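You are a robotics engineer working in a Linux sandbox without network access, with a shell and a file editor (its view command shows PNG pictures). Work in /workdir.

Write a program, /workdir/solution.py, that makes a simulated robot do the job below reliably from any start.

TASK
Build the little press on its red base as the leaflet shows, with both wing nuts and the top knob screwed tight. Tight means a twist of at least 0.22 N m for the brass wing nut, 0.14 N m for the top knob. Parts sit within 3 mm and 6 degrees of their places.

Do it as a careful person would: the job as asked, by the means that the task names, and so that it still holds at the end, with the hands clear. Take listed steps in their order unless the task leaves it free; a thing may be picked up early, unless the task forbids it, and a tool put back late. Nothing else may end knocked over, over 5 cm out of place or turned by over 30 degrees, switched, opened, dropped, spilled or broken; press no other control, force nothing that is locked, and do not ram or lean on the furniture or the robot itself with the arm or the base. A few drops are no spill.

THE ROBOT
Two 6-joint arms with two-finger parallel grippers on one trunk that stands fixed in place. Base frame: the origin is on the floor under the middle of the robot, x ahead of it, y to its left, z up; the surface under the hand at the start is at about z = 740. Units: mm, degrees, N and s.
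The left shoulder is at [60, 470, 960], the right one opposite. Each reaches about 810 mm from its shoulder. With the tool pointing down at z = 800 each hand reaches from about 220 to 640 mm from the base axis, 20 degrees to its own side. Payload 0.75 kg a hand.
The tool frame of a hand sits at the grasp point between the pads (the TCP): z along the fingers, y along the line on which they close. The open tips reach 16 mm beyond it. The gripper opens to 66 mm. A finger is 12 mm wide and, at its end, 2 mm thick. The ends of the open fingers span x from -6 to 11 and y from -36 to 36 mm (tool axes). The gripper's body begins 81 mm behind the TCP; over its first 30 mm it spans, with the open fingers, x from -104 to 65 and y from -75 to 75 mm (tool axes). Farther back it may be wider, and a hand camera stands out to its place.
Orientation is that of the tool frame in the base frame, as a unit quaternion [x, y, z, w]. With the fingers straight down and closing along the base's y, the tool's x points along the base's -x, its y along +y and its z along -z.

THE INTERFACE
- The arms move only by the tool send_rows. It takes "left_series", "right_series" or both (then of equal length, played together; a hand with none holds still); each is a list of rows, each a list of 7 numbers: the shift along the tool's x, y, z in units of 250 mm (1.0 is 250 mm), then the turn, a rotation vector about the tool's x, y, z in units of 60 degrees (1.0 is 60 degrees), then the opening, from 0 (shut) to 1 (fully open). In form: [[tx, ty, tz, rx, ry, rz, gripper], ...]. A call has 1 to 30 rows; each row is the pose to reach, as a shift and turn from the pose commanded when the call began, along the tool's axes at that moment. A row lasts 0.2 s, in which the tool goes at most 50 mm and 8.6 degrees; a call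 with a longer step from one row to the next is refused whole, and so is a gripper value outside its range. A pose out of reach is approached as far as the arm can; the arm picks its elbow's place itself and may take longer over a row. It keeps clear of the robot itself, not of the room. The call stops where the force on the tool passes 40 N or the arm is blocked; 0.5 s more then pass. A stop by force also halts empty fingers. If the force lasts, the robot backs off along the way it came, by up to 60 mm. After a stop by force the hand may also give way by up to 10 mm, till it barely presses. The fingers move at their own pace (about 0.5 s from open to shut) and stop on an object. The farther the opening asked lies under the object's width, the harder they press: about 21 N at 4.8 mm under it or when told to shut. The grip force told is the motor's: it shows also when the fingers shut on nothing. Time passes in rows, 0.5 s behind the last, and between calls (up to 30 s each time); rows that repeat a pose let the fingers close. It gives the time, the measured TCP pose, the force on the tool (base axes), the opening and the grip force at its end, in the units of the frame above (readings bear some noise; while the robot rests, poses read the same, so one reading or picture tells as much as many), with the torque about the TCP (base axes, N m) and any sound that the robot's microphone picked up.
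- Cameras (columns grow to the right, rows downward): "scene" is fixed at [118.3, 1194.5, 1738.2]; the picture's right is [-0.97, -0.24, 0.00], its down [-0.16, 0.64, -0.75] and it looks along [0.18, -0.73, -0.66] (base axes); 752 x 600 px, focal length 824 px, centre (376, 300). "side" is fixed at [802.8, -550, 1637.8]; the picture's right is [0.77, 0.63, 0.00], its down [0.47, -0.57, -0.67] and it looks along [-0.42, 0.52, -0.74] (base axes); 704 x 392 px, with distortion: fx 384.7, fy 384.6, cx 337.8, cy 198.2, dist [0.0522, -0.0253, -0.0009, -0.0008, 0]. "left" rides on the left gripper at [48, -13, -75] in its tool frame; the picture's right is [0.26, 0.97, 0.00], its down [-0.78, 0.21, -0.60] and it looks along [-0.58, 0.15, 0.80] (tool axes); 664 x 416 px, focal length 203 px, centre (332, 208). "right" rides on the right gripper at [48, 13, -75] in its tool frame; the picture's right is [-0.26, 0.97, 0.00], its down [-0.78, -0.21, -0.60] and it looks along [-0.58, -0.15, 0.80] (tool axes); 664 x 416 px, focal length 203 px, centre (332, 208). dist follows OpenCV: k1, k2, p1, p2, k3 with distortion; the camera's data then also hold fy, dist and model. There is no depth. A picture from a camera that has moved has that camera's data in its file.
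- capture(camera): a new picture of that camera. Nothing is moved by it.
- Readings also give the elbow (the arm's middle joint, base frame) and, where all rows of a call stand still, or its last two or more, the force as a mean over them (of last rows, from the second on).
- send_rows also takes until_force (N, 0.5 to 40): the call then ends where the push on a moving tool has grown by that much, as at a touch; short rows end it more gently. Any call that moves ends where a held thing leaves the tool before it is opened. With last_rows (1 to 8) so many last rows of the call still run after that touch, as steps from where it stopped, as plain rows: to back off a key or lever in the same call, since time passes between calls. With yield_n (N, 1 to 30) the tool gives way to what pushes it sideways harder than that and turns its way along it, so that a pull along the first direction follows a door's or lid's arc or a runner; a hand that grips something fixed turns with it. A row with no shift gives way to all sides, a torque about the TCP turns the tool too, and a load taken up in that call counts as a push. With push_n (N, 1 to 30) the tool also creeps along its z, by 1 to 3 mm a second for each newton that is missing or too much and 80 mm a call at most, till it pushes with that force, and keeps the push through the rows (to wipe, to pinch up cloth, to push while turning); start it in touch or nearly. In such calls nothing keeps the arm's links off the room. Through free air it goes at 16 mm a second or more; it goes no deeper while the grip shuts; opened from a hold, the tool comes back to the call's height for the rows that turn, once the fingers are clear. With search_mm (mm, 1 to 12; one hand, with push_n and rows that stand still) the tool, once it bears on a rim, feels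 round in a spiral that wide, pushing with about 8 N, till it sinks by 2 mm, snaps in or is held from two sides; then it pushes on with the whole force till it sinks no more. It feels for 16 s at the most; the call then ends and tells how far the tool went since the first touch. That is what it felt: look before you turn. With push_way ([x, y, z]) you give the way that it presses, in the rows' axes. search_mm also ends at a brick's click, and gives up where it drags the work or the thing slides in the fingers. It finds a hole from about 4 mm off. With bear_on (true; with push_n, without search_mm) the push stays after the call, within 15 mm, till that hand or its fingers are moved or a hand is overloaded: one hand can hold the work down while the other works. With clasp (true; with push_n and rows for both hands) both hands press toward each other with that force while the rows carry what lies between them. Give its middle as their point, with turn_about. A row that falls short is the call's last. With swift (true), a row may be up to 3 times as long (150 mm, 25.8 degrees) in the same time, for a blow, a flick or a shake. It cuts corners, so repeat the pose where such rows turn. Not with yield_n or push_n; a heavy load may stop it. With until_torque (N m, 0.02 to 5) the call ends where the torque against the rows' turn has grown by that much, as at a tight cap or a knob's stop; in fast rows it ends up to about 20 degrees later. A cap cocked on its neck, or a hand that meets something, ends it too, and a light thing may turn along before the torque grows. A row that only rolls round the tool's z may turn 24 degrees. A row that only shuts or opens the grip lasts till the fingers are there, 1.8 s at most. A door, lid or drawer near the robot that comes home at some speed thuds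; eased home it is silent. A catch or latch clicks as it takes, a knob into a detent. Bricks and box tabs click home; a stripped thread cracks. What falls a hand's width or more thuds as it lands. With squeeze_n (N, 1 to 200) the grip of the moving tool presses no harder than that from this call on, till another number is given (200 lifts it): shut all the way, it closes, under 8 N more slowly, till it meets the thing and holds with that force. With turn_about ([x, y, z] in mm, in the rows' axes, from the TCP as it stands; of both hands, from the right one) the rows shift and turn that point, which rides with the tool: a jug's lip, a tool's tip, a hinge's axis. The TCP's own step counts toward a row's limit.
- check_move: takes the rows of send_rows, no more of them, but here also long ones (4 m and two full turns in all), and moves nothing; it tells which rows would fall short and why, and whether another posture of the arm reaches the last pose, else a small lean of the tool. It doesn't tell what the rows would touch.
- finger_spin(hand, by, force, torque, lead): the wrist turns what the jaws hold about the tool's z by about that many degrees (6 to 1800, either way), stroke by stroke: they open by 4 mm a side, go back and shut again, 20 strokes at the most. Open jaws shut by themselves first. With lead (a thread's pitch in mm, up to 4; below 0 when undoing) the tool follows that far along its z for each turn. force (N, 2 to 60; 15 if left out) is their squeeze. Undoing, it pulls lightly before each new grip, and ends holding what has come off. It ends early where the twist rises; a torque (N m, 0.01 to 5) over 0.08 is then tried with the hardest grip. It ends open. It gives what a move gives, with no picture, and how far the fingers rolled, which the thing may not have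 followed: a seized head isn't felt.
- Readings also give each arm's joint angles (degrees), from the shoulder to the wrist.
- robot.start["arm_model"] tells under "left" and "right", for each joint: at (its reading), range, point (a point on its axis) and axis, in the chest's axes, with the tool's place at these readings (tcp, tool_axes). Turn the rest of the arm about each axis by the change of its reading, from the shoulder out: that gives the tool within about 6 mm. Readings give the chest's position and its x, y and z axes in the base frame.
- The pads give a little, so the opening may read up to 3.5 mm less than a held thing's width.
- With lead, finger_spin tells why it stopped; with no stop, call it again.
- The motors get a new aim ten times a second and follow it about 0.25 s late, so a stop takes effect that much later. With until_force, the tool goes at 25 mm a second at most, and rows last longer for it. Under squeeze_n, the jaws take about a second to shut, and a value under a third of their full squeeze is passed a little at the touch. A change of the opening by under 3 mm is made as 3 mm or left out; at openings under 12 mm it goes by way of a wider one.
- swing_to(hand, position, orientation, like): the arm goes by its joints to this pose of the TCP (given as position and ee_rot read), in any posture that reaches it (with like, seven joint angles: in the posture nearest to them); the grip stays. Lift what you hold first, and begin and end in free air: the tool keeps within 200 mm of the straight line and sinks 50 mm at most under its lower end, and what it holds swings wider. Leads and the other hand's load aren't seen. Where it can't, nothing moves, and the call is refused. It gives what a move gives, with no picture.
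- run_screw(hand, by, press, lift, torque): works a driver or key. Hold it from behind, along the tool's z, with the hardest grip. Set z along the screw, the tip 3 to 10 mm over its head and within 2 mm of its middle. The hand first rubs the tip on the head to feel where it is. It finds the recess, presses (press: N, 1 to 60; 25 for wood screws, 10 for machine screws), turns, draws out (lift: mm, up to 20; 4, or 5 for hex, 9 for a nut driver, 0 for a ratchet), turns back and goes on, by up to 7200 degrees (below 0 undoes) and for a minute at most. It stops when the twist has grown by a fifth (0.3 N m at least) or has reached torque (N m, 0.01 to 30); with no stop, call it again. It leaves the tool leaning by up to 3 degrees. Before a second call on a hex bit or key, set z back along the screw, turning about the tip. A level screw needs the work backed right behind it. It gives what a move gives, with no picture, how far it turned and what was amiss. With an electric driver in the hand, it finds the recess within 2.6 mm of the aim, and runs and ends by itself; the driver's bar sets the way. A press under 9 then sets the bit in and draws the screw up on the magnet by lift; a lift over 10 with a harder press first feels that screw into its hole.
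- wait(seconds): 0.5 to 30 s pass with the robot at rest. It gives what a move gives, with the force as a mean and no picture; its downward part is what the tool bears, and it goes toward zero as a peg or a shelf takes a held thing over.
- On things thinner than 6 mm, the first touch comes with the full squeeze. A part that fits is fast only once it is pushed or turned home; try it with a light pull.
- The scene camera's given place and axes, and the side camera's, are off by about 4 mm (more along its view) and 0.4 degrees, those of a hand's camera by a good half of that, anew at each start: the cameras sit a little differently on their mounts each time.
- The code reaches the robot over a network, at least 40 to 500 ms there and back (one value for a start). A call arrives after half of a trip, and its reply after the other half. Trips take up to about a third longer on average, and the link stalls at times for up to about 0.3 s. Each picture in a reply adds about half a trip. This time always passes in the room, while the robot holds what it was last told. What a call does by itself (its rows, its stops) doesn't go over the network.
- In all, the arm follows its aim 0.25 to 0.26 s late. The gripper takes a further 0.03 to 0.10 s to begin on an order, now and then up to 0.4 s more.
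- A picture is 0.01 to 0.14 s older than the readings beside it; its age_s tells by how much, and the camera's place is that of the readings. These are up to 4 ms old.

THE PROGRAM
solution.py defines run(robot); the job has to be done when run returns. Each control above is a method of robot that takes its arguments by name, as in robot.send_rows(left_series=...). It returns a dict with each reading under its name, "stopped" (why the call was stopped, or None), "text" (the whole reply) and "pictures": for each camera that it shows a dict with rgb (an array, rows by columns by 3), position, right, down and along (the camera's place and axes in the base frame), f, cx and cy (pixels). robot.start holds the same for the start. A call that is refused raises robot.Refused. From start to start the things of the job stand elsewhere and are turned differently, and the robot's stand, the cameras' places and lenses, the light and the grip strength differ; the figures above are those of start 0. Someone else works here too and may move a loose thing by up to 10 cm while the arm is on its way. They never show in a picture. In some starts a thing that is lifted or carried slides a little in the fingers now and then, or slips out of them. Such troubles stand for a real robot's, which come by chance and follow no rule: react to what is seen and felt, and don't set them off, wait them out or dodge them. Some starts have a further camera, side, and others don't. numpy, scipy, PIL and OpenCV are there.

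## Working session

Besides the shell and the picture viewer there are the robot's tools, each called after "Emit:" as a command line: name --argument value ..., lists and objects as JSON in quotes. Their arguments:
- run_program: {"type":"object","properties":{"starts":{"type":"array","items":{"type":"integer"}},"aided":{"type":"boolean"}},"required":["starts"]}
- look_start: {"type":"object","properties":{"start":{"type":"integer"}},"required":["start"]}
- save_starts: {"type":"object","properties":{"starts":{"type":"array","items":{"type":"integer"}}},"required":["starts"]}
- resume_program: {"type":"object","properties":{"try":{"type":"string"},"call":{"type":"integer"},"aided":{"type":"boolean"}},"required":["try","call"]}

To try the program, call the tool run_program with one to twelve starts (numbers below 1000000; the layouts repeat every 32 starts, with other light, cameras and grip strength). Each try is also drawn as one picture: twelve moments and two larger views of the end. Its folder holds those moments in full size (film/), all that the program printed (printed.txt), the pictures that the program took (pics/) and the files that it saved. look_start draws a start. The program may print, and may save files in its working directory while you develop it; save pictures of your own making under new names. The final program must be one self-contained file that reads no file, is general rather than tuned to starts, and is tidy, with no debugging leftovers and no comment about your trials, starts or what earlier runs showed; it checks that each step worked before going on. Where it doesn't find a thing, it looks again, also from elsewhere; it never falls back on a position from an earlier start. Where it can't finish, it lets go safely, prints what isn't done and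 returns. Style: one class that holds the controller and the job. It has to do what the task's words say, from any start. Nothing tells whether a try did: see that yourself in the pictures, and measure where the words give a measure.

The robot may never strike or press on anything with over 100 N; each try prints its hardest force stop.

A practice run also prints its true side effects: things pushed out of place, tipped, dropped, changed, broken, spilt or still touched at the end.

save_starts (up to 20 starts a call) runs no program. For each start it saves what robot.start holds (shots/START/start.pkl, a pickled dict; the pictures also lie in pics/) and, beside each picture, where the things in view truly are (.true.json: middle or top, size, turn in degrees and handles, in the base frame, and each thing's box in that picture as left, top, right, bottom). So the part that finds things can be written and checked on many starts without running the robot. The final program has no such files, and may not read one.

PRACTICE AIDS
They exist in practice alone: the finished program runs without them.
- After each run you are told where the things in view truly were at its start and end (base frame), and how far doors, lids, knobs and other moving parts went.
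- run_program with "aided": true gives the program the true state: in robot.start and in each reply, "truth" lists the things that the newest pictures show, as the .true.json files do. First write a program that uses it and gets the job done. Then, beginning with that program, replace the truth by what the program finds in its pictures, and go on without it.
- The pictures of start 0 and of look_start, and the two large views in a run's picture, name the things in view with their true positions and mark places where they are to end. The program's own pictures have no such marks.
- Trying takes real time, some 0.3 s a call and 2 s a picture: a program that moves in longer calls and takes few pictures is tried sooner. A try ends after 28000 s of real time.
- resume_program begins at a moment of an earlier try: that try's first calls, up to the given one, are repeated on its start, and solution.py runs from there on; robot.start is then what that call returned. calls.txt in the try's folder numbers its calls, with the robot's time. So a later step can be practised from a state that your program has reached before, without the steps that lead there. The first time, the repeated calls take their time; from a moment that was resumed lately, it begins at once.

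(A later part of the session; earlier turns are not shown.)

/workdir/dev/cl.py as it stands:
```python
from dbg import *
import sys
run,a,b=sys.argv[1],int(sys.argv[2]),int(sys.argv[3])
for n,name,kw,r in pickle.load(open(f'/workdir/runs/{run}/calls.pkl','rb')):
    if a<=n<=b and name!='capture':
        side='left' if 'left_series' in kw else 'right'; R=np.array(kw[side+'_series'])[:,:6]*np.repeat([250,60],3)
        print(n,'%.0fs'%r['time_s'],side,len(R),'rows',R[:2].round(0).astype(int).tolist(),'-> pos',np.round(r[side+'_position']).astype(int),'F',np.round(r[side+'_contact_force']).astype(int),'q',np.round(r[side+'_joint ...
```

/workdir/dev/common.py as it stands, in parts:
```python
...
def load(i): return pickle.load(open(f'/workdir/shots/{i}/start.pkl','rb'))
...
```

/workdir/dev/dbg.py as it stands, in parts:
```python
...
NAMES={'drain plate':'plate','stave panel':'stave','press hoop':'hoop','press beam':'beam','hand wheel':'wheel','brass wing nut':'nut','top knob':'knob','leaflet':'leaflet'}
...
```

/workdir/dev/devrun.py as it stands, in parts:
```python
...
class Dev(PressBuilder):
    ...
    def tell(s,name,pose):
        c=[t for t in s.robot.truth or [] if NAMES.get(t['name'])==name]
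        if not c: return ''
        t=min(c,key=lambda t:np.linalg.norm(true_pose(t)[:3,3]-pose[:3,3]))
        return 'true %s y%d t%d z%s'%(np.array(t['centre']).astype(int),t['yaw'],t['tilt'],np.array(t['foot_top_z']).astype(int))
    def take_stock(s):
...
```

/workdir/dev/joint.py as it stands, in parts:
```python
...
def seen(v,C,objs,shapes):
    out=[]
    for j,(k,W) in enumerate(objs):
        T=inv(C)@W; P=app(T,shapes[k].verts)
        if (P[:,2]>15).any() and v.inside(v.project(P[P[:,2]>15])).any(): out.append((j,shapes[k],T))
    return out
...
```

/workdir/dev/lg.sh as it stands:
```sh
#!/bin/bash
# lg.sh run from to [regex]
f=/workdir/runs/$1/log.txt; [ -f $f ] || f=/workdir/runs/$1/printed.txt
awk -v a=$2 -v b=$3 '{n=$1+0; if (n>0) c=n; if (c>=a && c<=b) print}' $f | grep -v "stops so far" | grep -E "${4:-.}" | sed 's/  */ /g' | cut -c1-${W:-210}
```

View /workdir/runs/023_start12/film.png

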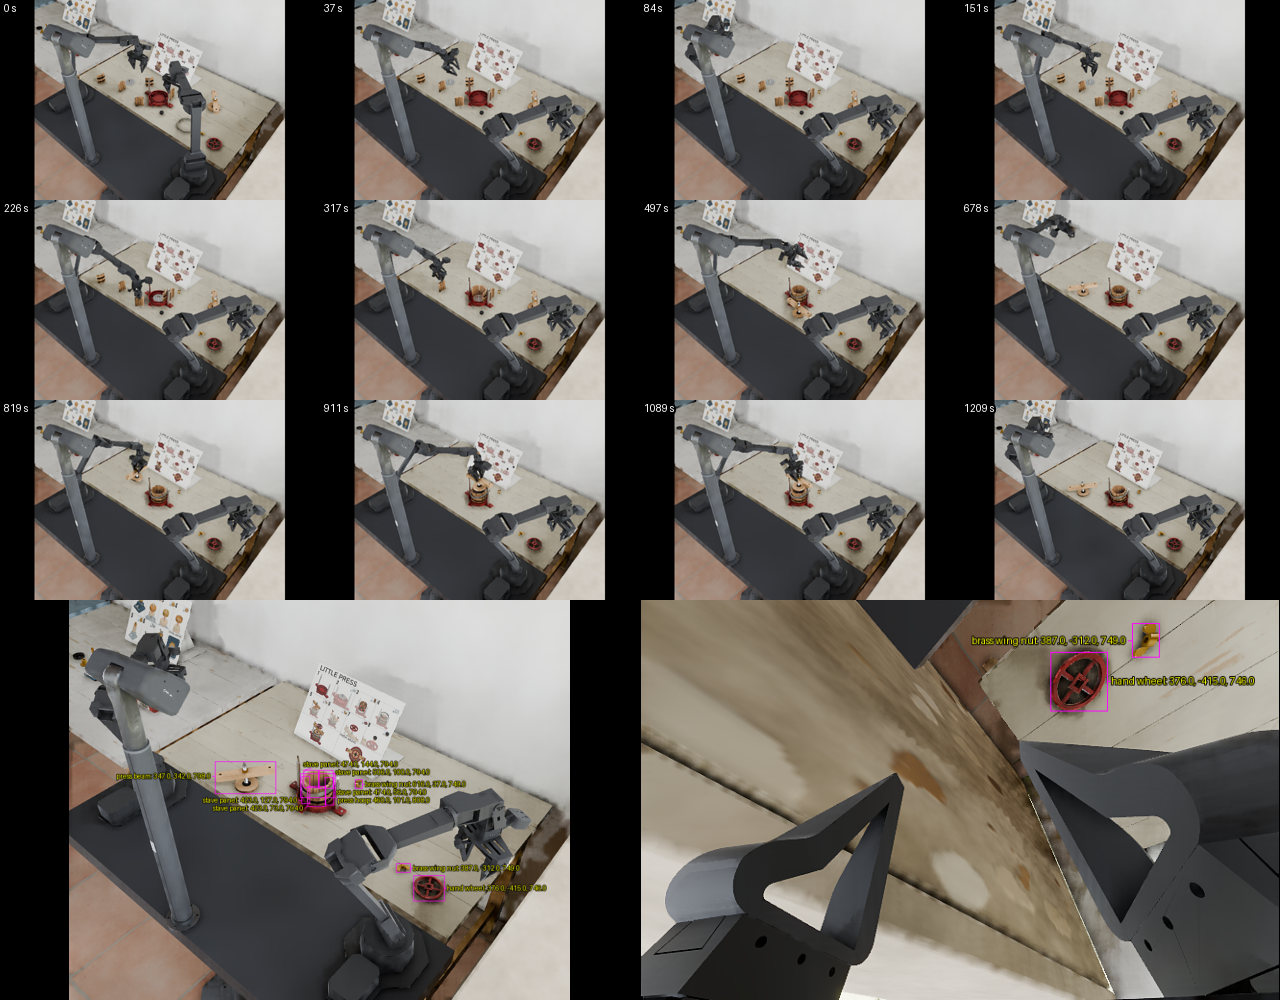

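```bash
cd /workdir/dev; cat > tr.py <<'E'
from dbg import *
import sys
run,a,b=sys.argv[1],int(sys.argv[2]),int(sys.argv[3]); names=sys.argv[4:]; last={}
for n,name,kw,r in pickle.load(open(f'/workdir/runs/{run}/calls.pkl','rb')):
    if a<=n<=b and r.get('truth'):
        for k in names:
            s=' '.join('%s y%d t%d'%(np.array(t['centre']).astype(int).tolist(),t['yaw'],t['tilt']) for t in r['truth'] if NAMES.get(t['name'])==k).replace(', ',',')
            if s and s!=last.get(k): print(n,k,s); last[k]=s
E
python tr.py 023_start12 305 400 hoop | head -12; python tr.py 023_start12 319 340 beam | head -14;  python tr.py 023_start12 305 400 stave | sed -n '1p;$p'; python cl.py 023_start12 324 334 | cut -c1-150
```

```text
305 hoop [460,100,820] y-9 t0
306 hoop [459,100,820] y-8 t0
331 hoop [458,100,820] y-8 t0
333 hoop [459,100,820] y-8 t0
334 hoop [460,102,810] y-10 t12
382 hoop [460,101,810] y-10 t12
388 hoop [460,102,810] y-11 t12
319 beam [455,102,925] y-90 t1
321 beam [459,97,903] y-90 t1
322 beam [451,88,902] y-90 t2
323 beam [445,81,909] y-90 t5
324 beam [439,73,894] y-89 t9
325 beam [431,64,908] y-89 t12
326 beam [430,64,902] y-89 t12
327 beam [431,64,902] y-89 t12
328 beam [431,65,902] y-89 t12
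329 beam [432,65,901] y-89 t12
330 beam [431,65,896] y-89 t12
331 beam [430,67,896] y-88 t12
333 beam [417,51,889] y-109 t19
334 beam [356,14,803] y-91 t9
305 stave [475,146,794] y71 t1 [424,129,795] y145 t3 [508,99,794] y0 t0 [424,74,795] y-145 t6 [476,54,794] y-71 t0
388 stave [475,144,795] y71 t2 [424,127,795] y144 t3 [506,100,794] y0 t2 [424,73,794] y-144 t3 [475,56,794] y-71 t2
324 474s right 21 rows [[9, -6, -22, 0, 0, 0], [17, -13, -43, 0, 1, 0]] -> pos [444  62 904] F [-11 -11  -2] q [ 46  57   0  33  30  70 134] s are fro
325 476s right 30 rows [[12, -6, -22, 0, 0, 0], [24, -12, -45, 0, 1, -1]] -> pos [435  54 918] F [5 5 2] q [ 46  57   0  30  30  77 138] s are from af
326 476s right 1 rows [[-1, 1, 2, 0, 0, 0]] -> pos [435  53 913] F [8 7 0] q [ 46  57   0  31  30  76 137] 
327 477s right 1 rows [[-1, 1, 2, 0, 0, 0]] -> pos [436  54 913] F [3 1 0] q [ 46  57   0  31  30  76 137] 
328 478s right 1 rows [[-1, 0, 2, 0, 0, 0]] -> pos [436  54 913] F [-2 -3  1] q [ 46  57   0  31  30  76 137] 
329 479s right 1 rows [[-1, 0, 2, 0, 0, 0]] -> pos [436  55 912] F [0 0 1] q [ 46  57   0  31  30  76 137] 
330 480s right 1 rows [[-2, 0, 2, 0, 0, 0]] -> pos [436  54 906] F [11 10  2] q [ 46  57   0  32  30  75 136] 
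331 480s right 1 rows [[-1, 0, 2, 0, 0, 0]] -> pos [435  56 906] F [18 18  6] q [ 46  57   0  33  31  74 136] 
332 481s right 1 rows [[15, -3, -16, -1, 2, -1]] -> pos [435  56 906] F [23 22 -4] q [ 46  57   0  34  31  73 135] 
333 482s right 2 rows [[0, 0, 0, 0, 0, 0], [0, 0, 0, 0, 0, 0]] -> pos [432  59 909] F [ 0  1 -7] q [ 46  57   0  33  31  74 136] 
334 484s right 4 rows [[5, -5, -28, 0, 1, 0], [5, -6, -49, 0, 1, 0]] -> pos [442  14 991] F [16 14 -1] q [ 42  46   0  39  32  79 134] 
```

```bash
cd /workdir/dev; cat > t46.py <<'E'
from dbg import *
bins=[15,27,32,37,42,50,60,80,180]
print(bins)
for d in sorted(glob.glob('/workdir/runs/02[23]_*')):
    R=[]
    for n,name,kw,r in pickle.load(open(d+'/calls.pkl','rb')):
        if name=='send_rows':
            side='left' if 'left_series' in kw else 'right'; F=r[side+'_contact_force']; p=np.array(r[side+'_position'][:2])-(60,470 if side=='left' else -470)
            if r[side+'_grasp_force']<3 or len(kw[side+'_series'])>4: R.append((r[side+'_joint angles'][3],abs(np.dot(F[:2],p)/np.linalg.norm(p))))
    R=np.array(R); print(d[-11:],' '.join('%2d(%3d)'%(R[m,1].max(),m.sum()) if (m:=(R[:,0]>=a)&(R[:,0]<b)).any() else '  -    ' for a,b in pairwise(bins)))
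E
python t46.py
```

```text
[15, 27, 32, 37, 42, 50, 60, 80, 180]
/022_start1   -       -     23(  2) 25(  4) 24( 13) 23( 35) 19( 36) 15( 90)
022_start10 15(  1) 26(  7) 30(  3) 30( 11) 29( 69) 24( 28) 22( 40) 17( 72)
022_start11   -       -     23(  2) 33(  3)  3(  2) 20( 65) 17( 47) 17(212)
/022_start2   -     16(  2) 29(  6) 22(  3) 26( 11) 20(  9) 22( 48) 15( 90)
/022_start4 20(  1) 28(  2) 24(  2) 25(  5) 27( 11) 22( 13) 22( 49) 17(139)
/022_start5   -     25(  1)   -     22(  5) 25( 13) 23( 22) 21( 48) 17(114)
/022_start6 23(  5) 32(  3) 33(195) 26(  3) 23(  5) 23(  2) 20( 35) 17( 80)
/022_start7 19(  1) 22(  1) 27( 10) 26( 10) 27( 42) 30( 57) 19( 37) 17(100)
/022_start8   -     28(  4) 27(  6) 24(  2) 27( 13) 22(  9) 21( 48) 15( 98)
/022_start9   -     22(  3) 25(  5) 29( 14) 31( 72) 25( 14) 19(136) 17( 72)
/023_start0  7(  1) 26(  6) 29(  6) 37(  9) 28(172) 23( 44) 21(112) 17(143)
023_start12 24(  7) 13(  6) 27(  5) 25(  5) 25(  8) 26( 25) 18( 55) 16(139)
023_start13 20(  3) 30( 13) 31( 50) 24( 11) 22( 12) 24( 34) 20(131) 15(143)
023_start14 23(  2) 26(  2)  6(  2) 21(  2) 30(  5) 21( 14) 21( 49) 16(179)
023_start15 22(  1) 22(  1) 24(  7) 24(  3) 23(  7) 27(  9) 17( 48) 18(178)
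023_start16   -     25(  7) 26(  4) 30( 11) 26( 27) 25( 17) 20( 40) 19( 81)
023_start17   -       -       -      5(  1)  3(  1)   -     17( 29) 16(162)
023_start18 25(  6) 31( 71) 30(128) 28( 15) 27(107) 28( 68) 19( 46) 16(109)
023_start19   -     26(  6) 25(  5) 33( 49) 32(180) 24( 20) 20(102) 17(158)
/023_start3 25(  4) 30( 13) 34(107) 29( 63) 28( 15) 22( 31) 22( 91) 16(155)
```

```bash
cd /workdir/dev; cat > fin.py <<'E'
from dbg import *
import sys
for d in sorted(glob.glob(f'/workdir/runs/{sys.argv[1]}_*')):
    calls=pickle.load(open(d+'/calls.pkl','rb')); seen={}
    pl=[t for c in calls for t in c[3].get('truth') or [] if t['name']=='drain plate' and t['foot_top_z'][0]==754]
    if not pl: continue
    B=np.round(np.array(pl[0]['centre'][:2])/10)*10
    for n,name,kw,r in calls:
        for t in r.get('truth') or []:
            if t['name']=='stave panel' and np.hypot(*(t['centre'][:2]-B))<55 and t['centre'][2]<798:
                k=round(np.degrees(np.arctan2(*(t['centre'][:2]-B)[::-1]))/72)%5; s=seen.setdefault(k,[])
                if not s or s[-1][1]!=t['tilt']: s.append((n,t['tilt']))
    print(d[-7:],' | '.join(' '.join('%d:t%d'%x for x in s[-4:]) for s in seen.values()))
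E
python fin.py 023; W=250 ./lg.sh 023_start15 0 999 'pick_up b|STOP|wiggle|fit beam|!!|seat beam|lower|put_as|new' | sed 's/moved \[[^]]*\]//; s/lower.*\(([^(]*)\) \[/lower \1 [/' | awk '$1>265' | head -48 | cut -c1-150
```

```text
_start0 97:t1 100:t0 252:t8 253:t1 | 130:t1 133:t0 252:t1 253:t0 | 159:t1 163:t0 249:t1 252:t0 | 192:t0 | 221:t1 224:t0
start12 822:t1 827:t2 843:t1 849:t2 | 841:t2 846:t1 848:t2 849:t3 | 805:t3 806:t2 825:t3 827:t2 | 822:t3 827:t2 842:t3 849:t2 | 677:t3 681:t2 700:t3 787:t2
start13 105:t1 108:t0 | 135:t1 140:t0 285:t1 286:t0 | 321:t1 323:t2 326:t1 621:t0 | 286:t1 321:t2 419:t1 641:t0 | 222:t1 226:t0 282:t1 283:t0
start14 145:t1 151:t0 | 176:t0 178:t1 180:t0 | 213:t0 | 246:t0 248:t1 251:t0
start15 253:t0 254:t1 260:t0
start16 106:t0 254:t2 255:t1 256:t0 | 137:t1 140:t0 254:t1 256:t0 | 254:t2 255:t0 256:t1 260:t0 | 201:t0 256:t1 259:t5 260:t2 | 229:t0 256:t1 259:t6 260:t4
start18 108:t0 283:t3 284:t0 | 147:t0 281:t2 283:t10 284:t1 | 169:t1 172:t0 280:t1 281:t0 | 199:t0 281:t1 283:t2 284:t0 | 280:t1 281:t0 283:t1 284:t0
start19 
_start3 171:t1 173:t0 174:t1 176:t0 | 199:t0 202:t1 203:t2 204:t0 | 251:t0 385:t7 386:t1 | 382:t1 384:t0 385:t1 386:t0 | 352:t1 357:t0 382:t1 385:t0
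286 527s lower (-0.4 1.1 -0.2|9) [-0.6 0.4 -0.2]
316 568s lower (-0.2 -0.4 -7.5|4) [ 0. -0.1 0. ]
320 572s > pick_up beam right cost 0.4 seat 0 lean 0 0 w32 [629.7 -521.4 739.8 y85 t0] -> [411.5 -154.7 814.0 y-90 t0] cpu 0
322 578s fit beam q0.06 w320 [629.0 -521.0 739.8 y88 t0]  true [ 572 -576 798] y86 t0 z[740 855]
322 578s !! pick_up it is not where it was
344 623s new beam [572.7 -580.5 739.9 y86 t0] true [ 572 -576 798] y86 t0 z[740 855]
344 623s > pick_up beam right cost 0.3 seat 0 lean 0 0 w32 [572.7 -580.5 739.9 y86 t0] -> [411.5 -154.7 814.0 y-90 t0] cpu 0
346 634s fit beam q0.39 w331 [572.2 -580.3 740.0 y86 t1]  true [ 572 -576 798] y86 t0 z[740 855]
348 637s fit beam q0.36 w295 [572.2 -580.4 739.6 y86 t1]  true [ 572 -576 798] y86 t0 z[740 855]
354 643s fit beam q0.42 w236 [571.7 -579.9 751.9 y86 t1]  true [ 571 -576 810] y86 t1 z[752 868]
357 652s fit beam q0.61 w228 [409.6 -152.1 866.8 y-90 t1]  true [ 408 -146 925] y-90 t1 z[866 984]
359 655s fit beam q0.62 w223 [412.6 -154.7 854.8 y-90 t0]  true [ 411 -149 912] y-90 t0 z[854 970]
367 664s lower (0.8 -0.3 25.2|9) [ 0.1 -0.1 -0.2]
368 669s wiggle sank 0.1
369 670s lower (0.7 -0.1 25.1|11) [-0.1 -0.2 -0. ]
370 674s wiggle sank 0.2
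371 675s lower (0.8 0.1 25.0|11) [-0.4 -0. 0. ]
373 676s fit beam q0.61 w219 [412.2 -158.9 856.7 y-90 t4]  true [ 411 -151 915] y-90 t3 z[851 979]
375 679s fit beam q0.62 w218 [410.9 -157.8 851.6 y-90 t1]  true [ 410 -153 909] y-90 t1 z[851 968]
389 695s lower (-0.2 0.7 20.2|7) [ 0. -0.2 0.3]
390 699s wiggle sank 0.0
391 700s lower (-0.1 0.7 20.1|12) [-0.2 0.2 -0. ]
392 704s wiggle sank 0.0
393 706s lower (-0.1 0.8 19.9|12) [-0.2 0.3 -0.2]
395 707s fit beam q0.63 w223 [414.9 -154.7 857.7 y-90 t0]  true [ 413 -150 916] y-90 t1 z[858 974]
397 709s fit beam q0.63 w222 [414.0 -154.3 856.0 y-90 t0]  true [ 412 -150 914] y-90 t0 z[856 972]
407 721s lower (-0.3 0.1 20.1|8) [0.3 0.2 0.2]
408 726s wiggle sank 0.0
409 727s lower (-0.1 0.2 20.1|9) [0.1 0.4 0.1]
410 731s wiggle sank 0.2
411 732s lower (0.2 0.4 20.0|18) [ 0.4 0.8 -0. ]
413 734s fit beam q0.62 w222 [413.9 -154.0 857.8 y-90 t1]  true [ 412 -149 916] y-90 t1 z[858 974]
415 736s fit beam q0.62 w222 [415.1 -153.4 857.9 y-90 t0]  true [ 413 -149 915] y-90 t1 z[857 974]
425 748s lower (-0.1 -0.6 19.8|12) [-0.1 0. 0.2]
426 752s wiggle sank 0.1
427 753s lower (0.0 -0.3 19.7|13) [-0.4 0.1 0.2]
428 757s wiggle sank 0.0
429 758s lower (0.1 1.3 19.7|16) [-0.8 0.5 0.3]
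430 760s !! fit_in it does not go in
431 761s > put_aside 
440 770s lower (0.3 0.0 109.0|-0) [-0.6 0.7 -0. ]
```

```bash
cd /workdir/dev; python tr.py 023_start15 359 412 beam stave | cut -c1-140 | head -40; python show.py 023_start15 359 375 397 415 size=470 cols=4
```

```text
359 beam [411,-149,912] y-90 t0
359 stave [458,-150,794] y0 t0 [426,-105,794] y72 t0 [371,-178,794] y-144 t1 [426,-195,794] y-72 t0 [372,-122,794] y144 t1
360 beam [411,-150,910] y-90 t0
361 beam [410,-150,907] y-90 t0
362 beam [411,-150,904] y-90 t0
363 beam [412,-150,903] y-90 t0
364 beam [412,-151,901] y-89 t0
365 beam [412,-150,899] y-89 t2
366 beam [412,-150,897] y-89 t3
372 beam [411,-150,914] y-90 t3
373 beam [411,-151,915] y-90 t3
374 beam [410,-153,909] y-90 t1
376 beam [410,-151,909] y-90 t0
377 beam [411,-151,908] y-90 t0
378 beam [413,-149,908] y-90 t1
380 beam [411,-149,908] y-90 t1
381 beam [411,-149,907] y-90 t1
382 beam [411,-149,906] y-90 t1
383 beam [411,-150,902] y-90 t0
385 beam [411,-150,900] y-90 t0
386 beam [411,-150,897] y-90 t0
387 beam [411,-150,895] y-90 t0
388 beam [411,-149,892] y-90 t0
389 beam [411,-149,891] y-90 t0
390 beam [411,-149,892] y-90 t0
394 beam [413,-150,915] y-90 t1
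395 beam [413,-150,916] y-90 t1
396 beam [412,-150,914] y-90 t0
398 beam [411,-149,910] y-90 t0
399 beam [411,-149,908] y-90 t0
400 beam [411,-150,906] y-90 t0
401 beam [411,-150,903] y-90 t0
402 beam [411,-150,900] y-90 t0
403 beam [411,-150,898] y-90 t0
404 beam [411,-149,896] y-90 t0
405 beam [411,-150,893] y-90 t0
406 beam [411,-150,892] y-90 t0
407 beam [411,-150,892] y-90 t1
412 beam [412,-149,915] y-90 t1
```

View /workdir/view/a.png

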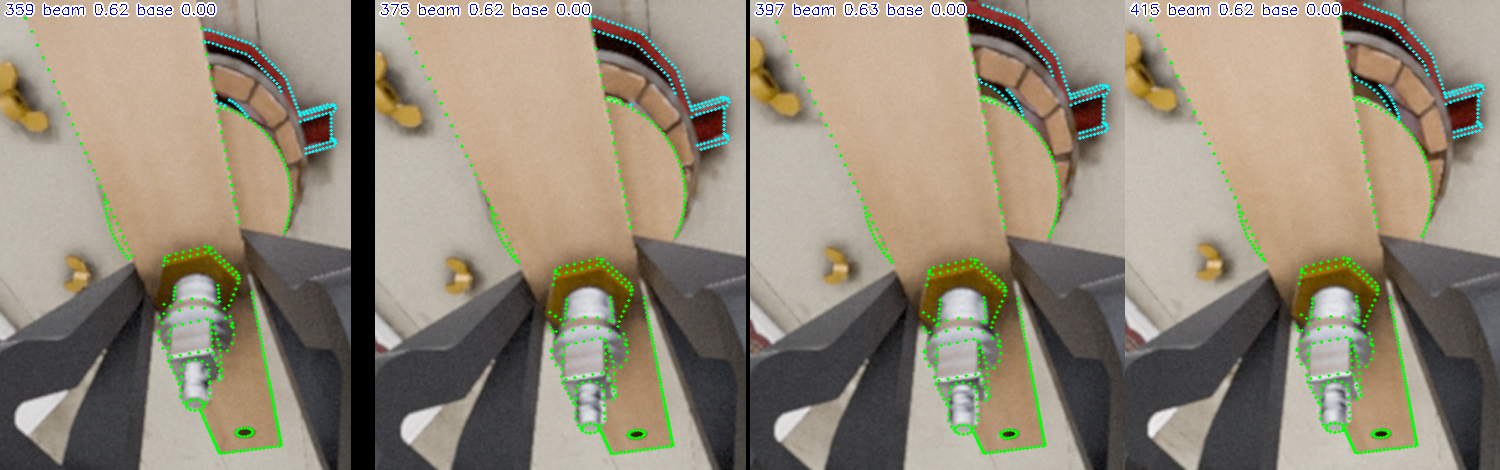

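```bash
cd /workdir/dev; W=200 ./lg.sh 023_start16 260 305 'pick_up|gap|settle|fit beam' | sed 's/moved \[[^]]*\]//' | head -12; echo; W=200 ./lg.sh 023_start17 0 60 'new|stock'; echo;  W=200 ./lg.sh 023_start14 250 330 'pick_up|gap|settle|fit |TEXT|!!|lies|relay' | sed 's/moved \[[^]]*\]//' | head -20
```

```text
261 419s > pick_up beam right cost 16.1 seat None lean 52 52 w13 [768.8 -273.8 739.8 y-7 t0] -> [340.0 -120.0 740.0 y-72 t0] cpu 0
263 425s fit beam q0.57 w360 [769.7 -272.4 740.8 y-7 t1]  true [ 774 -270 797] y-7 t0 z[740 855]
265 428s fit beam q0.58 w271 [770.0 -272.1 740.5 y-7 t1]  true [ 774 -270 797] y-7 t0 z[740 855]
271 434s settle S(1.0 -0.3 8.4) (0.2 0.7 4.3|5) (1.5 0.2 3.9|2) (1.4 0.8 3.0|4) (-0.9 1.5 -0.8|4) (-0.8 0.5 -1.1|4) [ 0.4 -0.8 -0.2] elbow 46
272 435s gap 0 -> 25.4 force 21.8
273 436s gap 37 -> 37.6 force 0.1
273 436s !! pick_up the grip missed
295 477s > pick_up beam right cost 16.4 seat None lean 52 52 w13 [770.0 -272.1 740.5 y-7 t1] -> [340.0 -120.0 740.0 y-72 t0] cpu 0
297 488s fit beam q0.59 w475 [769.7 -271.9 741.3 y-7 t0]  true [ 773 -270 798] y-7 t0 z[740 855]
299 490s fit beam q0.60 w317 [770.3 -271.8 741.9 y-7 t1]  true [ 773 -270 798] y-7 t0 z[740 855]
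303 494s settle S(0.6 -0.7 7.8) (0.2 -0.5 3.3|5) (1.3 -0.2 1.9|4) (1.0 0.4 1.6|2) [-0.3 -0.3 0.1] elbow 49
304 496s gap 0 -> 25.4 force 21.6

22 60s > take_stock 

252 461s gap 24 -> 24.0 force 0.1
254 462s > pick_up stave left cost 12.1 seat None lean 29 29 w57 [644.2 128.2 739.9 y-29 t0] -> [310.0 -41.4 740.0 y-90 t0] cpu 0
256 468s fit stave q0.44 w269 [642.3 128.5 740.1 y-30 t1]  true [636 129 780] y-29 t0 z[740 820]
256 468s lies [642.3 128.5 740.1 y-30 t1]
258 470s fit stave q0.45 w260 [641.8 128.5 740.3 y-30 t1]  true [636 129 780] y-29 t0 z[740 820]
261 473s settle S(-1.4 -0.2 6.7) (-1.4 -0.4 3.1|3) (0.1 -1.3 0.9|2) [-0.2 -0.1 0.1] elbow 53
262 475s gap 0 -> 59.3 force 32.9
264 476s fit stave q0.44 w243 [642.2 127.5 755.7 y-30 t1]  true [636 128 796] y-28 t1 z[756 836]
264 476s < pick_up True
264 476s > relay 
266 482s fit stave q0.38 w245 [307.5 -41.0 763.8 y-90 t0]  true [302 -41 804] y-89 t2 z[764 844]
274 491s gap 77 -> 66.0 force 0.0
276 492s fit stave q0.02 w284 [309.4 -41.5 740.0 y-89 t0]  true [472 28 794] y144 t0 z[754 834]
276 492s !! relay it is not where it was
```

```bash
cd /workdir; wc -l dev/src/*.py; cat dev/build.sh
```

```text
  159 dev/src/10_head.py
  144 dev/src/20_shapes.py
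  223 dev/src/30_vision.py
  132 dev/src/40_room.py
  199 dev/src/50_plan.py
  133 dev/src/55_find.py
  156 dev/src/60_control.py
  397 dev/src/65_hands.py
  258 dev/src/70_job.py
 1801 total
#!/bin/bash
cat /workdir/dev/src/*.py > /workdir/dev/press.py
```

```bash
cd /workdir/dev; cat src/10_head.py src/20_shapes.py
```

```text
"""Builds the little press on its red base.

Each arm is calibrated against the base with its hand camera. Every part is found
by its colours, measured by fitting a model of it to the edges in a picture, carried
(by way of the table where one grip cannot do it) and guided home by sight.
Lengths are in mm and angles in degrees; a pose is a 4 x 4 matrix.
"""
from contextlib import suppress
from functools import cache
from itertools import islice, pairwise
from types import SimpleNamespace

import cv2
import numpy as np
from scipy.optimize import least_squares
from scipy.spatial import ConvexHull, cKDTree
from scipy.spatial.transform import Rotation

X, Y, Z = range(3)
TABLE_Z = 740.0


# ------------------------------------------------------------------ poses

def shift(x=0.0, y=0.0, z=0.0):
    offset = np.stack(np.broadcast_arrays(x, y, z), -1)
    pose = np.tile(np.eye(4), offset.shape[:-1] + (1, 1))
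    pose[..., :3, 3] = offset
    return pose


def turn(axis, degrees):
    angle = np.radians(degrees)
    i, j = (axis + 1) % 3, (axis + 2) % 3
    pose = np.tile(np.eye(4), np.shape(angle) + (1, 1))
    pose[..., i, i] = pose[..., j, j] = np.cos(angle)
    pose[..., j, i] = np.sin(angle)
    pose[..., i, j] = -np.sin(angle)
    return pose


def inverse(pose):
    return np.linalg.inv(pose)


def apply(pose, points):
    return np.asarray(points, float) @ np.swapaxes(pose[..., :3, :3], -1, -2) + (
        pose[:3, 3] if pose.ndim == 2 else pose[..., None, :3, 3])


def from_twist(twist):
    """The pose for a shift and a rotation vector."""
    pose = shift(*twist[:3])
    pose[:3, :3] = Rotation.from_rotvec(twist[3:], degrees=True).as_matrix()
    return pose


def to_twist(pose):
    spin = Rotation.from_matrix(pose[..., :3, :3]).as_rotvec(degrees=True)
    return np.concatenate([pose[..., :3, 3], spin], -1)


def from_axes(position, axes):
    pose = shift(*position)
    pose[:3, :3] = Rotation.from_matrix(np.transpose(axes)).as_matrix()
    return pose


def carry_over(pose):
    """The matrix that takes twists from the frame at pose into the frame it is given in."""
    axes = pose[:3, :3]
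    lever = np.radians(np.cross(pose[:3, 3], axes.T).T)
    return np.block([[axes, lever], [np.zeros((3, 3)), axes]])


def spread(*sigmas):
    return np.diag(np.square(np.array(sigmas, float)))


def yaw_of(pose):
    return np.degrees(np.arctan2(pose[1, 0], pose[0, 0]))


def tilt_of(pose):
    return np.degrees(np.arccos(np.clip(pose[..., 2, 2], -1, 1)))


def wrap(degrees, period=360):
    return (degrees + period / 2) % period - period / 2


def ramp(value, low, high):
    return np.clip((value - low) / (high - low), 0, 1)


# ------------------------------------------------------------------ the arms

DOWN = turn(Y, 180)
UPPER_ARM = shift(60, 0, 300)
FOREARM = shift(z=300)
HAND = shift(z=200)
FULL_GAP = 66.0
FINGERTIP = np.array([3.6, 0.0, 16.0])
CAMERA = np.array([48.0, 0.0, -75.0])
JOINT_LOW = np.array([-120, -95, 26, -120, 14, -170])
JOINT_HIGH = np.array([120, 64.5, 165, 120, 121, 170])


def link_poses(joints):
    """Upper arm, forearm and tool, seen from the shoulder."""
    waist, shoulder, elbow, twist, pitch, roll = np.moveaxis(joints, -1, 0)
    upper = turn(Z, waist) @ turn(Y, shoulder)
    fore = upper @ UPPER_ARM @ turn(Y, elbow)
    return upper, fore, fore @ FOREARM @ turn(Z, twist) @ turn(Y, pitch) @ turn(Z, roll) @ HAND


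def forward(joints):
    return link_poses(joints)[2]


def backward(tool):
    """The joint angles for tool poses seen from the shoulder; NaN where out of reach."""
    x, y, z = np.moveaxis((tool @ inverse(HAND))[..., :3, 3], -1, 0)
    upper, fore = np.linalg.norm(UPPER_ARM[:3, 3]), FOREARM[2, 3]
    span = np.sqrt(x * x + y * y + z * z)
    line = np.degrees(np.arctan2(np.hypot(x, y), z))
    with np.errstate(invalid='ignore'):
        above = np.degrees(np.arccos((upper ** 2 + span ** 2 - fore ** 2) / (2 * upper * span)))
        below = np.degrees(np.arccos((fore ** 2 + span ** 2 - upper ** 2) / (2 * fore * span)))
    waist = np.degrees(np.arctan2(y, x))
    shoulder = line - above - np.degrees(np.arctan2(UPPER_ARM[0, 3], UPPER_ARM[2, 3]))
    wrist = turn(Y, -line - below) @ turn(Z, -waist) @ tool
    twist = np.degrees(np.arctan2(wrist[..., 1, 2], wrist[..., 0, 2]))
    roll = np.degrees(np.arctan2(wrist[..., 2, 1], -wrist[..., 2, 0]))
    return np.stack([waist, shoulder, line + below - shoulder, twist, tilt_of(wrist), roll], -1)


def room_in_joints(joints):
    """Degrees left to the nearest joint limit; below zero where the posture is not to be had."""
    room = np.minimum(joints - JOINT_LOW, JOINT_HIGH - joints).min(-1)
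    return np.nan_to_num(room, nan=-99.0)


def joint_play(joints):
    """By how much each motor's aim leads its joint: the middle and half the width of that band."""
    upper, fore, tool = link_poses(joints)
    elbow, wrist = fore[:3, 3], (fore @ FOREARM)[:3, 3]
    weights = [(0.7 * elbow, 7.8), ((elbow + wrist) / 2, 9.8), (0.6 * wrist + 0.4 * tool[:3, 3], 9.8)]
    pitch_axis = (fore @ turn(Z, joints[3]))[:3, Y]
    hinges = [(0, np.zeros(3), upper[:3, Y]), (1, elbow, upper[:3, Y]),
              (2, wrist, fore[:3, Z]), (2, wrist, pitch_axis)]
    load = np.zeros(6)
    load[1:5] = [sum(np.cross(at - pivot, (0, 0, -weight)) @ axis for at, weight in weights[first:]) / 1000
                 for first, pivot, axis in hinges]
    middle = -np.array([0, 0.12, 0.11, 0.9, 0.3, 0]) * load
    half = np.array([0.13, 0.15, 0.1, 0.13, 0.25, 0.12]) + np.array([0, 0.07, 0.1, 0.3, 0.1, 0]) * np.abs(load)
    return middle, half


# ------------------------------------------------------------------ models of the things

GROUND, RED, SHADE, WOOD, BRASS, BLACK, STEEL, FINGER, HOLE, PAPER = range(10)
PAINTS = np.array([[1, 1, 1], [.85, .28, .33], [.36, .07, .09], [1.05, .74, .55],
                   [.9, .66, .18], [.25, .27, .32], [1, 1, 1.15], [.3, .3, .36], [.3, .3, .35], [1.3, 1.3, 1.45]])
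OPPONENT = np.array([[.4, .45, .15], [1.3, -1.3, 0], [.7, .7, -1.4]], np.float32)


def box(x0, x1, y0, y1, z0, z1):
    return np.array([[x, y, z] for x in (x0, x1) for y in (y0, y1) for z in (z0, z1)], float)


def lathe(profile, sides=24, x=0.0, y=0.0):
    angles = np.arange(sides) * 2 * np.pi / sides
    return np.array([[x + r * np.cos(a), y + r * np.sin(a), z] for r, z in profile for a in angles])


def rod(radius, z0, z1, sides=20, x=0.0, y=0.0):
    return lathe([(radius, z0), (radius, z1)], sides, x, y)


def ring(profile, first, last, count):
    cuts = apply(turn(Z, np.linspace(first, last, count + 1)), [(r, 0, z) for r, z in profile])
    return [np.vstack(pair) for pair in pairwise(cuts)]


def arc(r0, r1, z0, z1, first, last, count):
    return ring([(r0, z0), (r0, z1), (r1, z0), (r1, z1)], first, last, count)


def make_shape(pieces, step=2.0):
    """A body of convex pieces, each (corners, paint) or (corners, top paint, side paint).

    Holds the planes of the faces, for casting rays, and points along the edges, for fitting.
    """
    planes, first, paint, samples = [], [], [], []
    for number, (corners, *paints) in enumerate(pieces):
        hull = ConvexHull(corners)
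        alike = (np.abs(hull.equations[:, None] - hull.equations) * [1, 1, 1, .02]).max(2) < 2e-3
        faces, face_of = np.unique(alike.argmax(1), return_inverse=True)
        face_of = face_of + len(planes)
        first.append(len(planes))
        planes += list(hull.equations[faces])
        paint += [paints[0] if plane[2] > .5 else paints[-1] for plane in hull.equations[faces]]
        for a, neighbours in enumerate(hull.neighbors):
            for opposite, b in enumerate(neighbours):
                if a < b and face_of[a] != face_of[b]:
                    start, end = corners[np.delete(hull.simplices[a], opposite)]
                    length = np.linalg.norm(end - start)
                    count = max(1, round(length / step))
                    samples += [[*(start + (end - start) * (k + .5) / count), *(end - start) / length,
                                 face_of[a], face_of[b], number] for k in range(count)]
    samples, planes = np.array(samples), np.array(planes, np.float32)
    faces = samples[:, 6:8].astype(int)
    return SimpleNamespace(
        pieces=[piece[0] for piece in pieces], corners=np.vstack([piece[0] for piece in pieces]),
        planes=planes, first=np.array(first), paint=np.array(paint),
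        owner=np.repeat(np.arange(len(first)), np.diff(first + [len(planes)])),
        points=samples[:, :3], along=samples[:, 3:6], faces=faces, piece=samples[:, 8].astype(int),
        sharp=(planes[faces[:, 0], :3] * planes[faces[:, 1], :3]).sum(1) < .88)


FLOOR_Z = 14.0
POST_Y = 88.0
STAVE_RADIUS = 50.0


def base_pieces():
    red = arc(69.5, 74.9, FLOOR_Z, 26.2, -172.5, 172.5, 16)
    for slot in range(0, 360, 72):
        red += arc(40.7, 44.7, FLOOR_Z, 19.3, slot - 26.2, slot + 26.2, 6)
        red += arc(55.4, 60.5, FLOOR_Z, 21.5, slot - 26.2, slot + 26.2, 6)
    steel = []
    for side in (-1, 1):
        red += [box(-15.7, 15.7, side * 65, side * 120.2, 0, 10),
                box(-97.5, -68.5, side * 9.2, side * 12.5, FLOOR_Z, 22.2)]
        steel += [rod(7, 10, 123.7, 16, y=side * POST_Y),
                  lathe([(3.3, 123.7), (3.3, 153), (1.8, 155)], 16, y=side * POST_Y)]
    return ([(piece, RED, SHADE) for piece in red] + [(piece, STEEL) for piece in steel]
            + [(rod(72.4, 0, FLOOR_Z, 32), SHADE), (box(-97.5, -68.5, -12.5, 12.5, 10, FLOOR_Z), SHADE)])


def plate_pieces():
    radii = [ring + side for ring in (31, 26, 21, 16, 11) for side in (0.8, -0.8)]
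    holes = [(rod(radius, 2, 3.02 + 0.02 * k, 24), STEEL if k % 2 else HOLE) for k, radius in enumerate(radii)]
    return holes + [(rod(40, 0, 3, 40), STEEL), (rod(4, 3, 13, 16), STEEL), (rod(7.7, 13, 27), STEEL)]


def stave_pieces():
    slats = [(apply(turn(Z, angle), box(45.8, 54, -8.6, 8.6, 0, 80)), WOOD) for angle in (-22.6, 0, 22.6)]
    bands = arc(53.7, 56, 15.5, 24.6, -31.3, 31.3, 6) + arc(53.7, 58.2, 47, 57.8, -31.4, 31.4, 6)
    return [(corners - (STAVE_RADIUS, 0, 0), paint) for corners, paint in slats + [(band, BLACK) for band in bands]]


def beam_pieces():
    holes = [(rod(4, 70.5, 71.55, 16, x=x), BLACK) for x in (-POST_Y, POST_Y)]
    return holes + [(rod(43.3, 0, 11.5, 32), WOOD), (box(-105, 105, -16, 16, 50.3, 71.5), WOOD),
                    (rod(14.8, 11.5, 17.6), BLACK), (rod(6.5, 17.6, 92.5, 16), STEEL),
                    (apply(turn(Z, 30), rod(13, 71.5, 75, 6)), BRASS), (rod(9.3, 92.5, 96), STEEL),
                    (box(-4.9, 4.9, -4.9, 4.9, 96, 106), STEEL), (lathe([(3, 106), (3, 113), (1.8, 115)], 12), STEEL)]


def wheel_pieces():
    pieces = ring([(37, 0), (37, 11.8), (42.9, 11.8), (45, 9.8), (45, 2), (42.9, 0)], 0, 360, 24)
    for quarter in turn(Z, np.arange(4) * 90):
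        pieces += [apply(quarter, box(5.5, 11.7, -11.7, 11.7, 0, 11.8)),
                   apply(quarter @ shift(z=6) @ turn(Y, 90), rod(3.5, 11.7, 38, 12))]
    return [(piece, RED) for piece in pieces]


def nut_pieces():
    wing = [(6.3, 1.75), (17.1, 6.5), (20.5, 12.1), (20.5, 18.6), (17, 22.4), (13.1, 22.1), (9, 15)]
    return [(rod(8.8, 0, 11), BRASS)] + [
        (np.array([[side * x, y, z] for x, z in wing for y in (-1.8, 1.8)]), BRASS) for side in (-1, 1)]


def leaflet_pieces():
    slant = turn(Z, -90) @ turn(X, 60)
    return [(apply(slant, box(-210, 210, low, high, -1, 0)), PAPER) for low, high in pairwise(np.linspace(0, 297, 13))]


def finger_pieces(gap):
    root = [(18.7, y, -34.9) for y in (7.1, 24.6)]
    wedge = ([(x, y, 16.2) for x in (-1.25, 8.5) for y in (0, 1.6)] + root
             + [(-26.1, y, -52.6) for y in (7, 23)] + [(x, y, -57.5) for x in (-22.7, 20.5) for y in (7.2, 24)])
    knuckle = root + [(17.8 + 9.9 * np.cos(a), y, -49.3 + 9.9 * np.sin(a))
                      for a in np.radians(np.arange(-90, 60, 20)) for y in (7.1, 26)]
    pieces = np.array(wedge), np.array(knuckle), box(-18.5, 20.5, 7.7, 23.7, -80, -57)
    return [((piece + (0, gap / 2, 0)) * (1, side, 1), FINGER) for side in (1, -1) for piece in pieces]


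SHAPES = {
    'base': make_shape(base_pieces(), 2.5),
    'leaflet': make_shape(leaflet_pieces(), 10),
    'plate': make_shape(plate_pieces(), 1.5),
    'stave': make_shape(stave_pieces()),
    'hoop': make_shape([(piece, STEEL) for piece in arc(56.5, 59.7, 0, 16, 0, 360, 40)], 3),
    'beam': make_shape(beam_pieces()),
    'nut': make_shape(nut_pieces(), 1.0),
    'wheel': make_shape(wheel_pieces()),
    'knob': make_shape([(rod(13.4, 10.8, 22.2, 24), BLACK), (rod(7, 0, 10.8, 16), BRASS)], 1.0),
}
```

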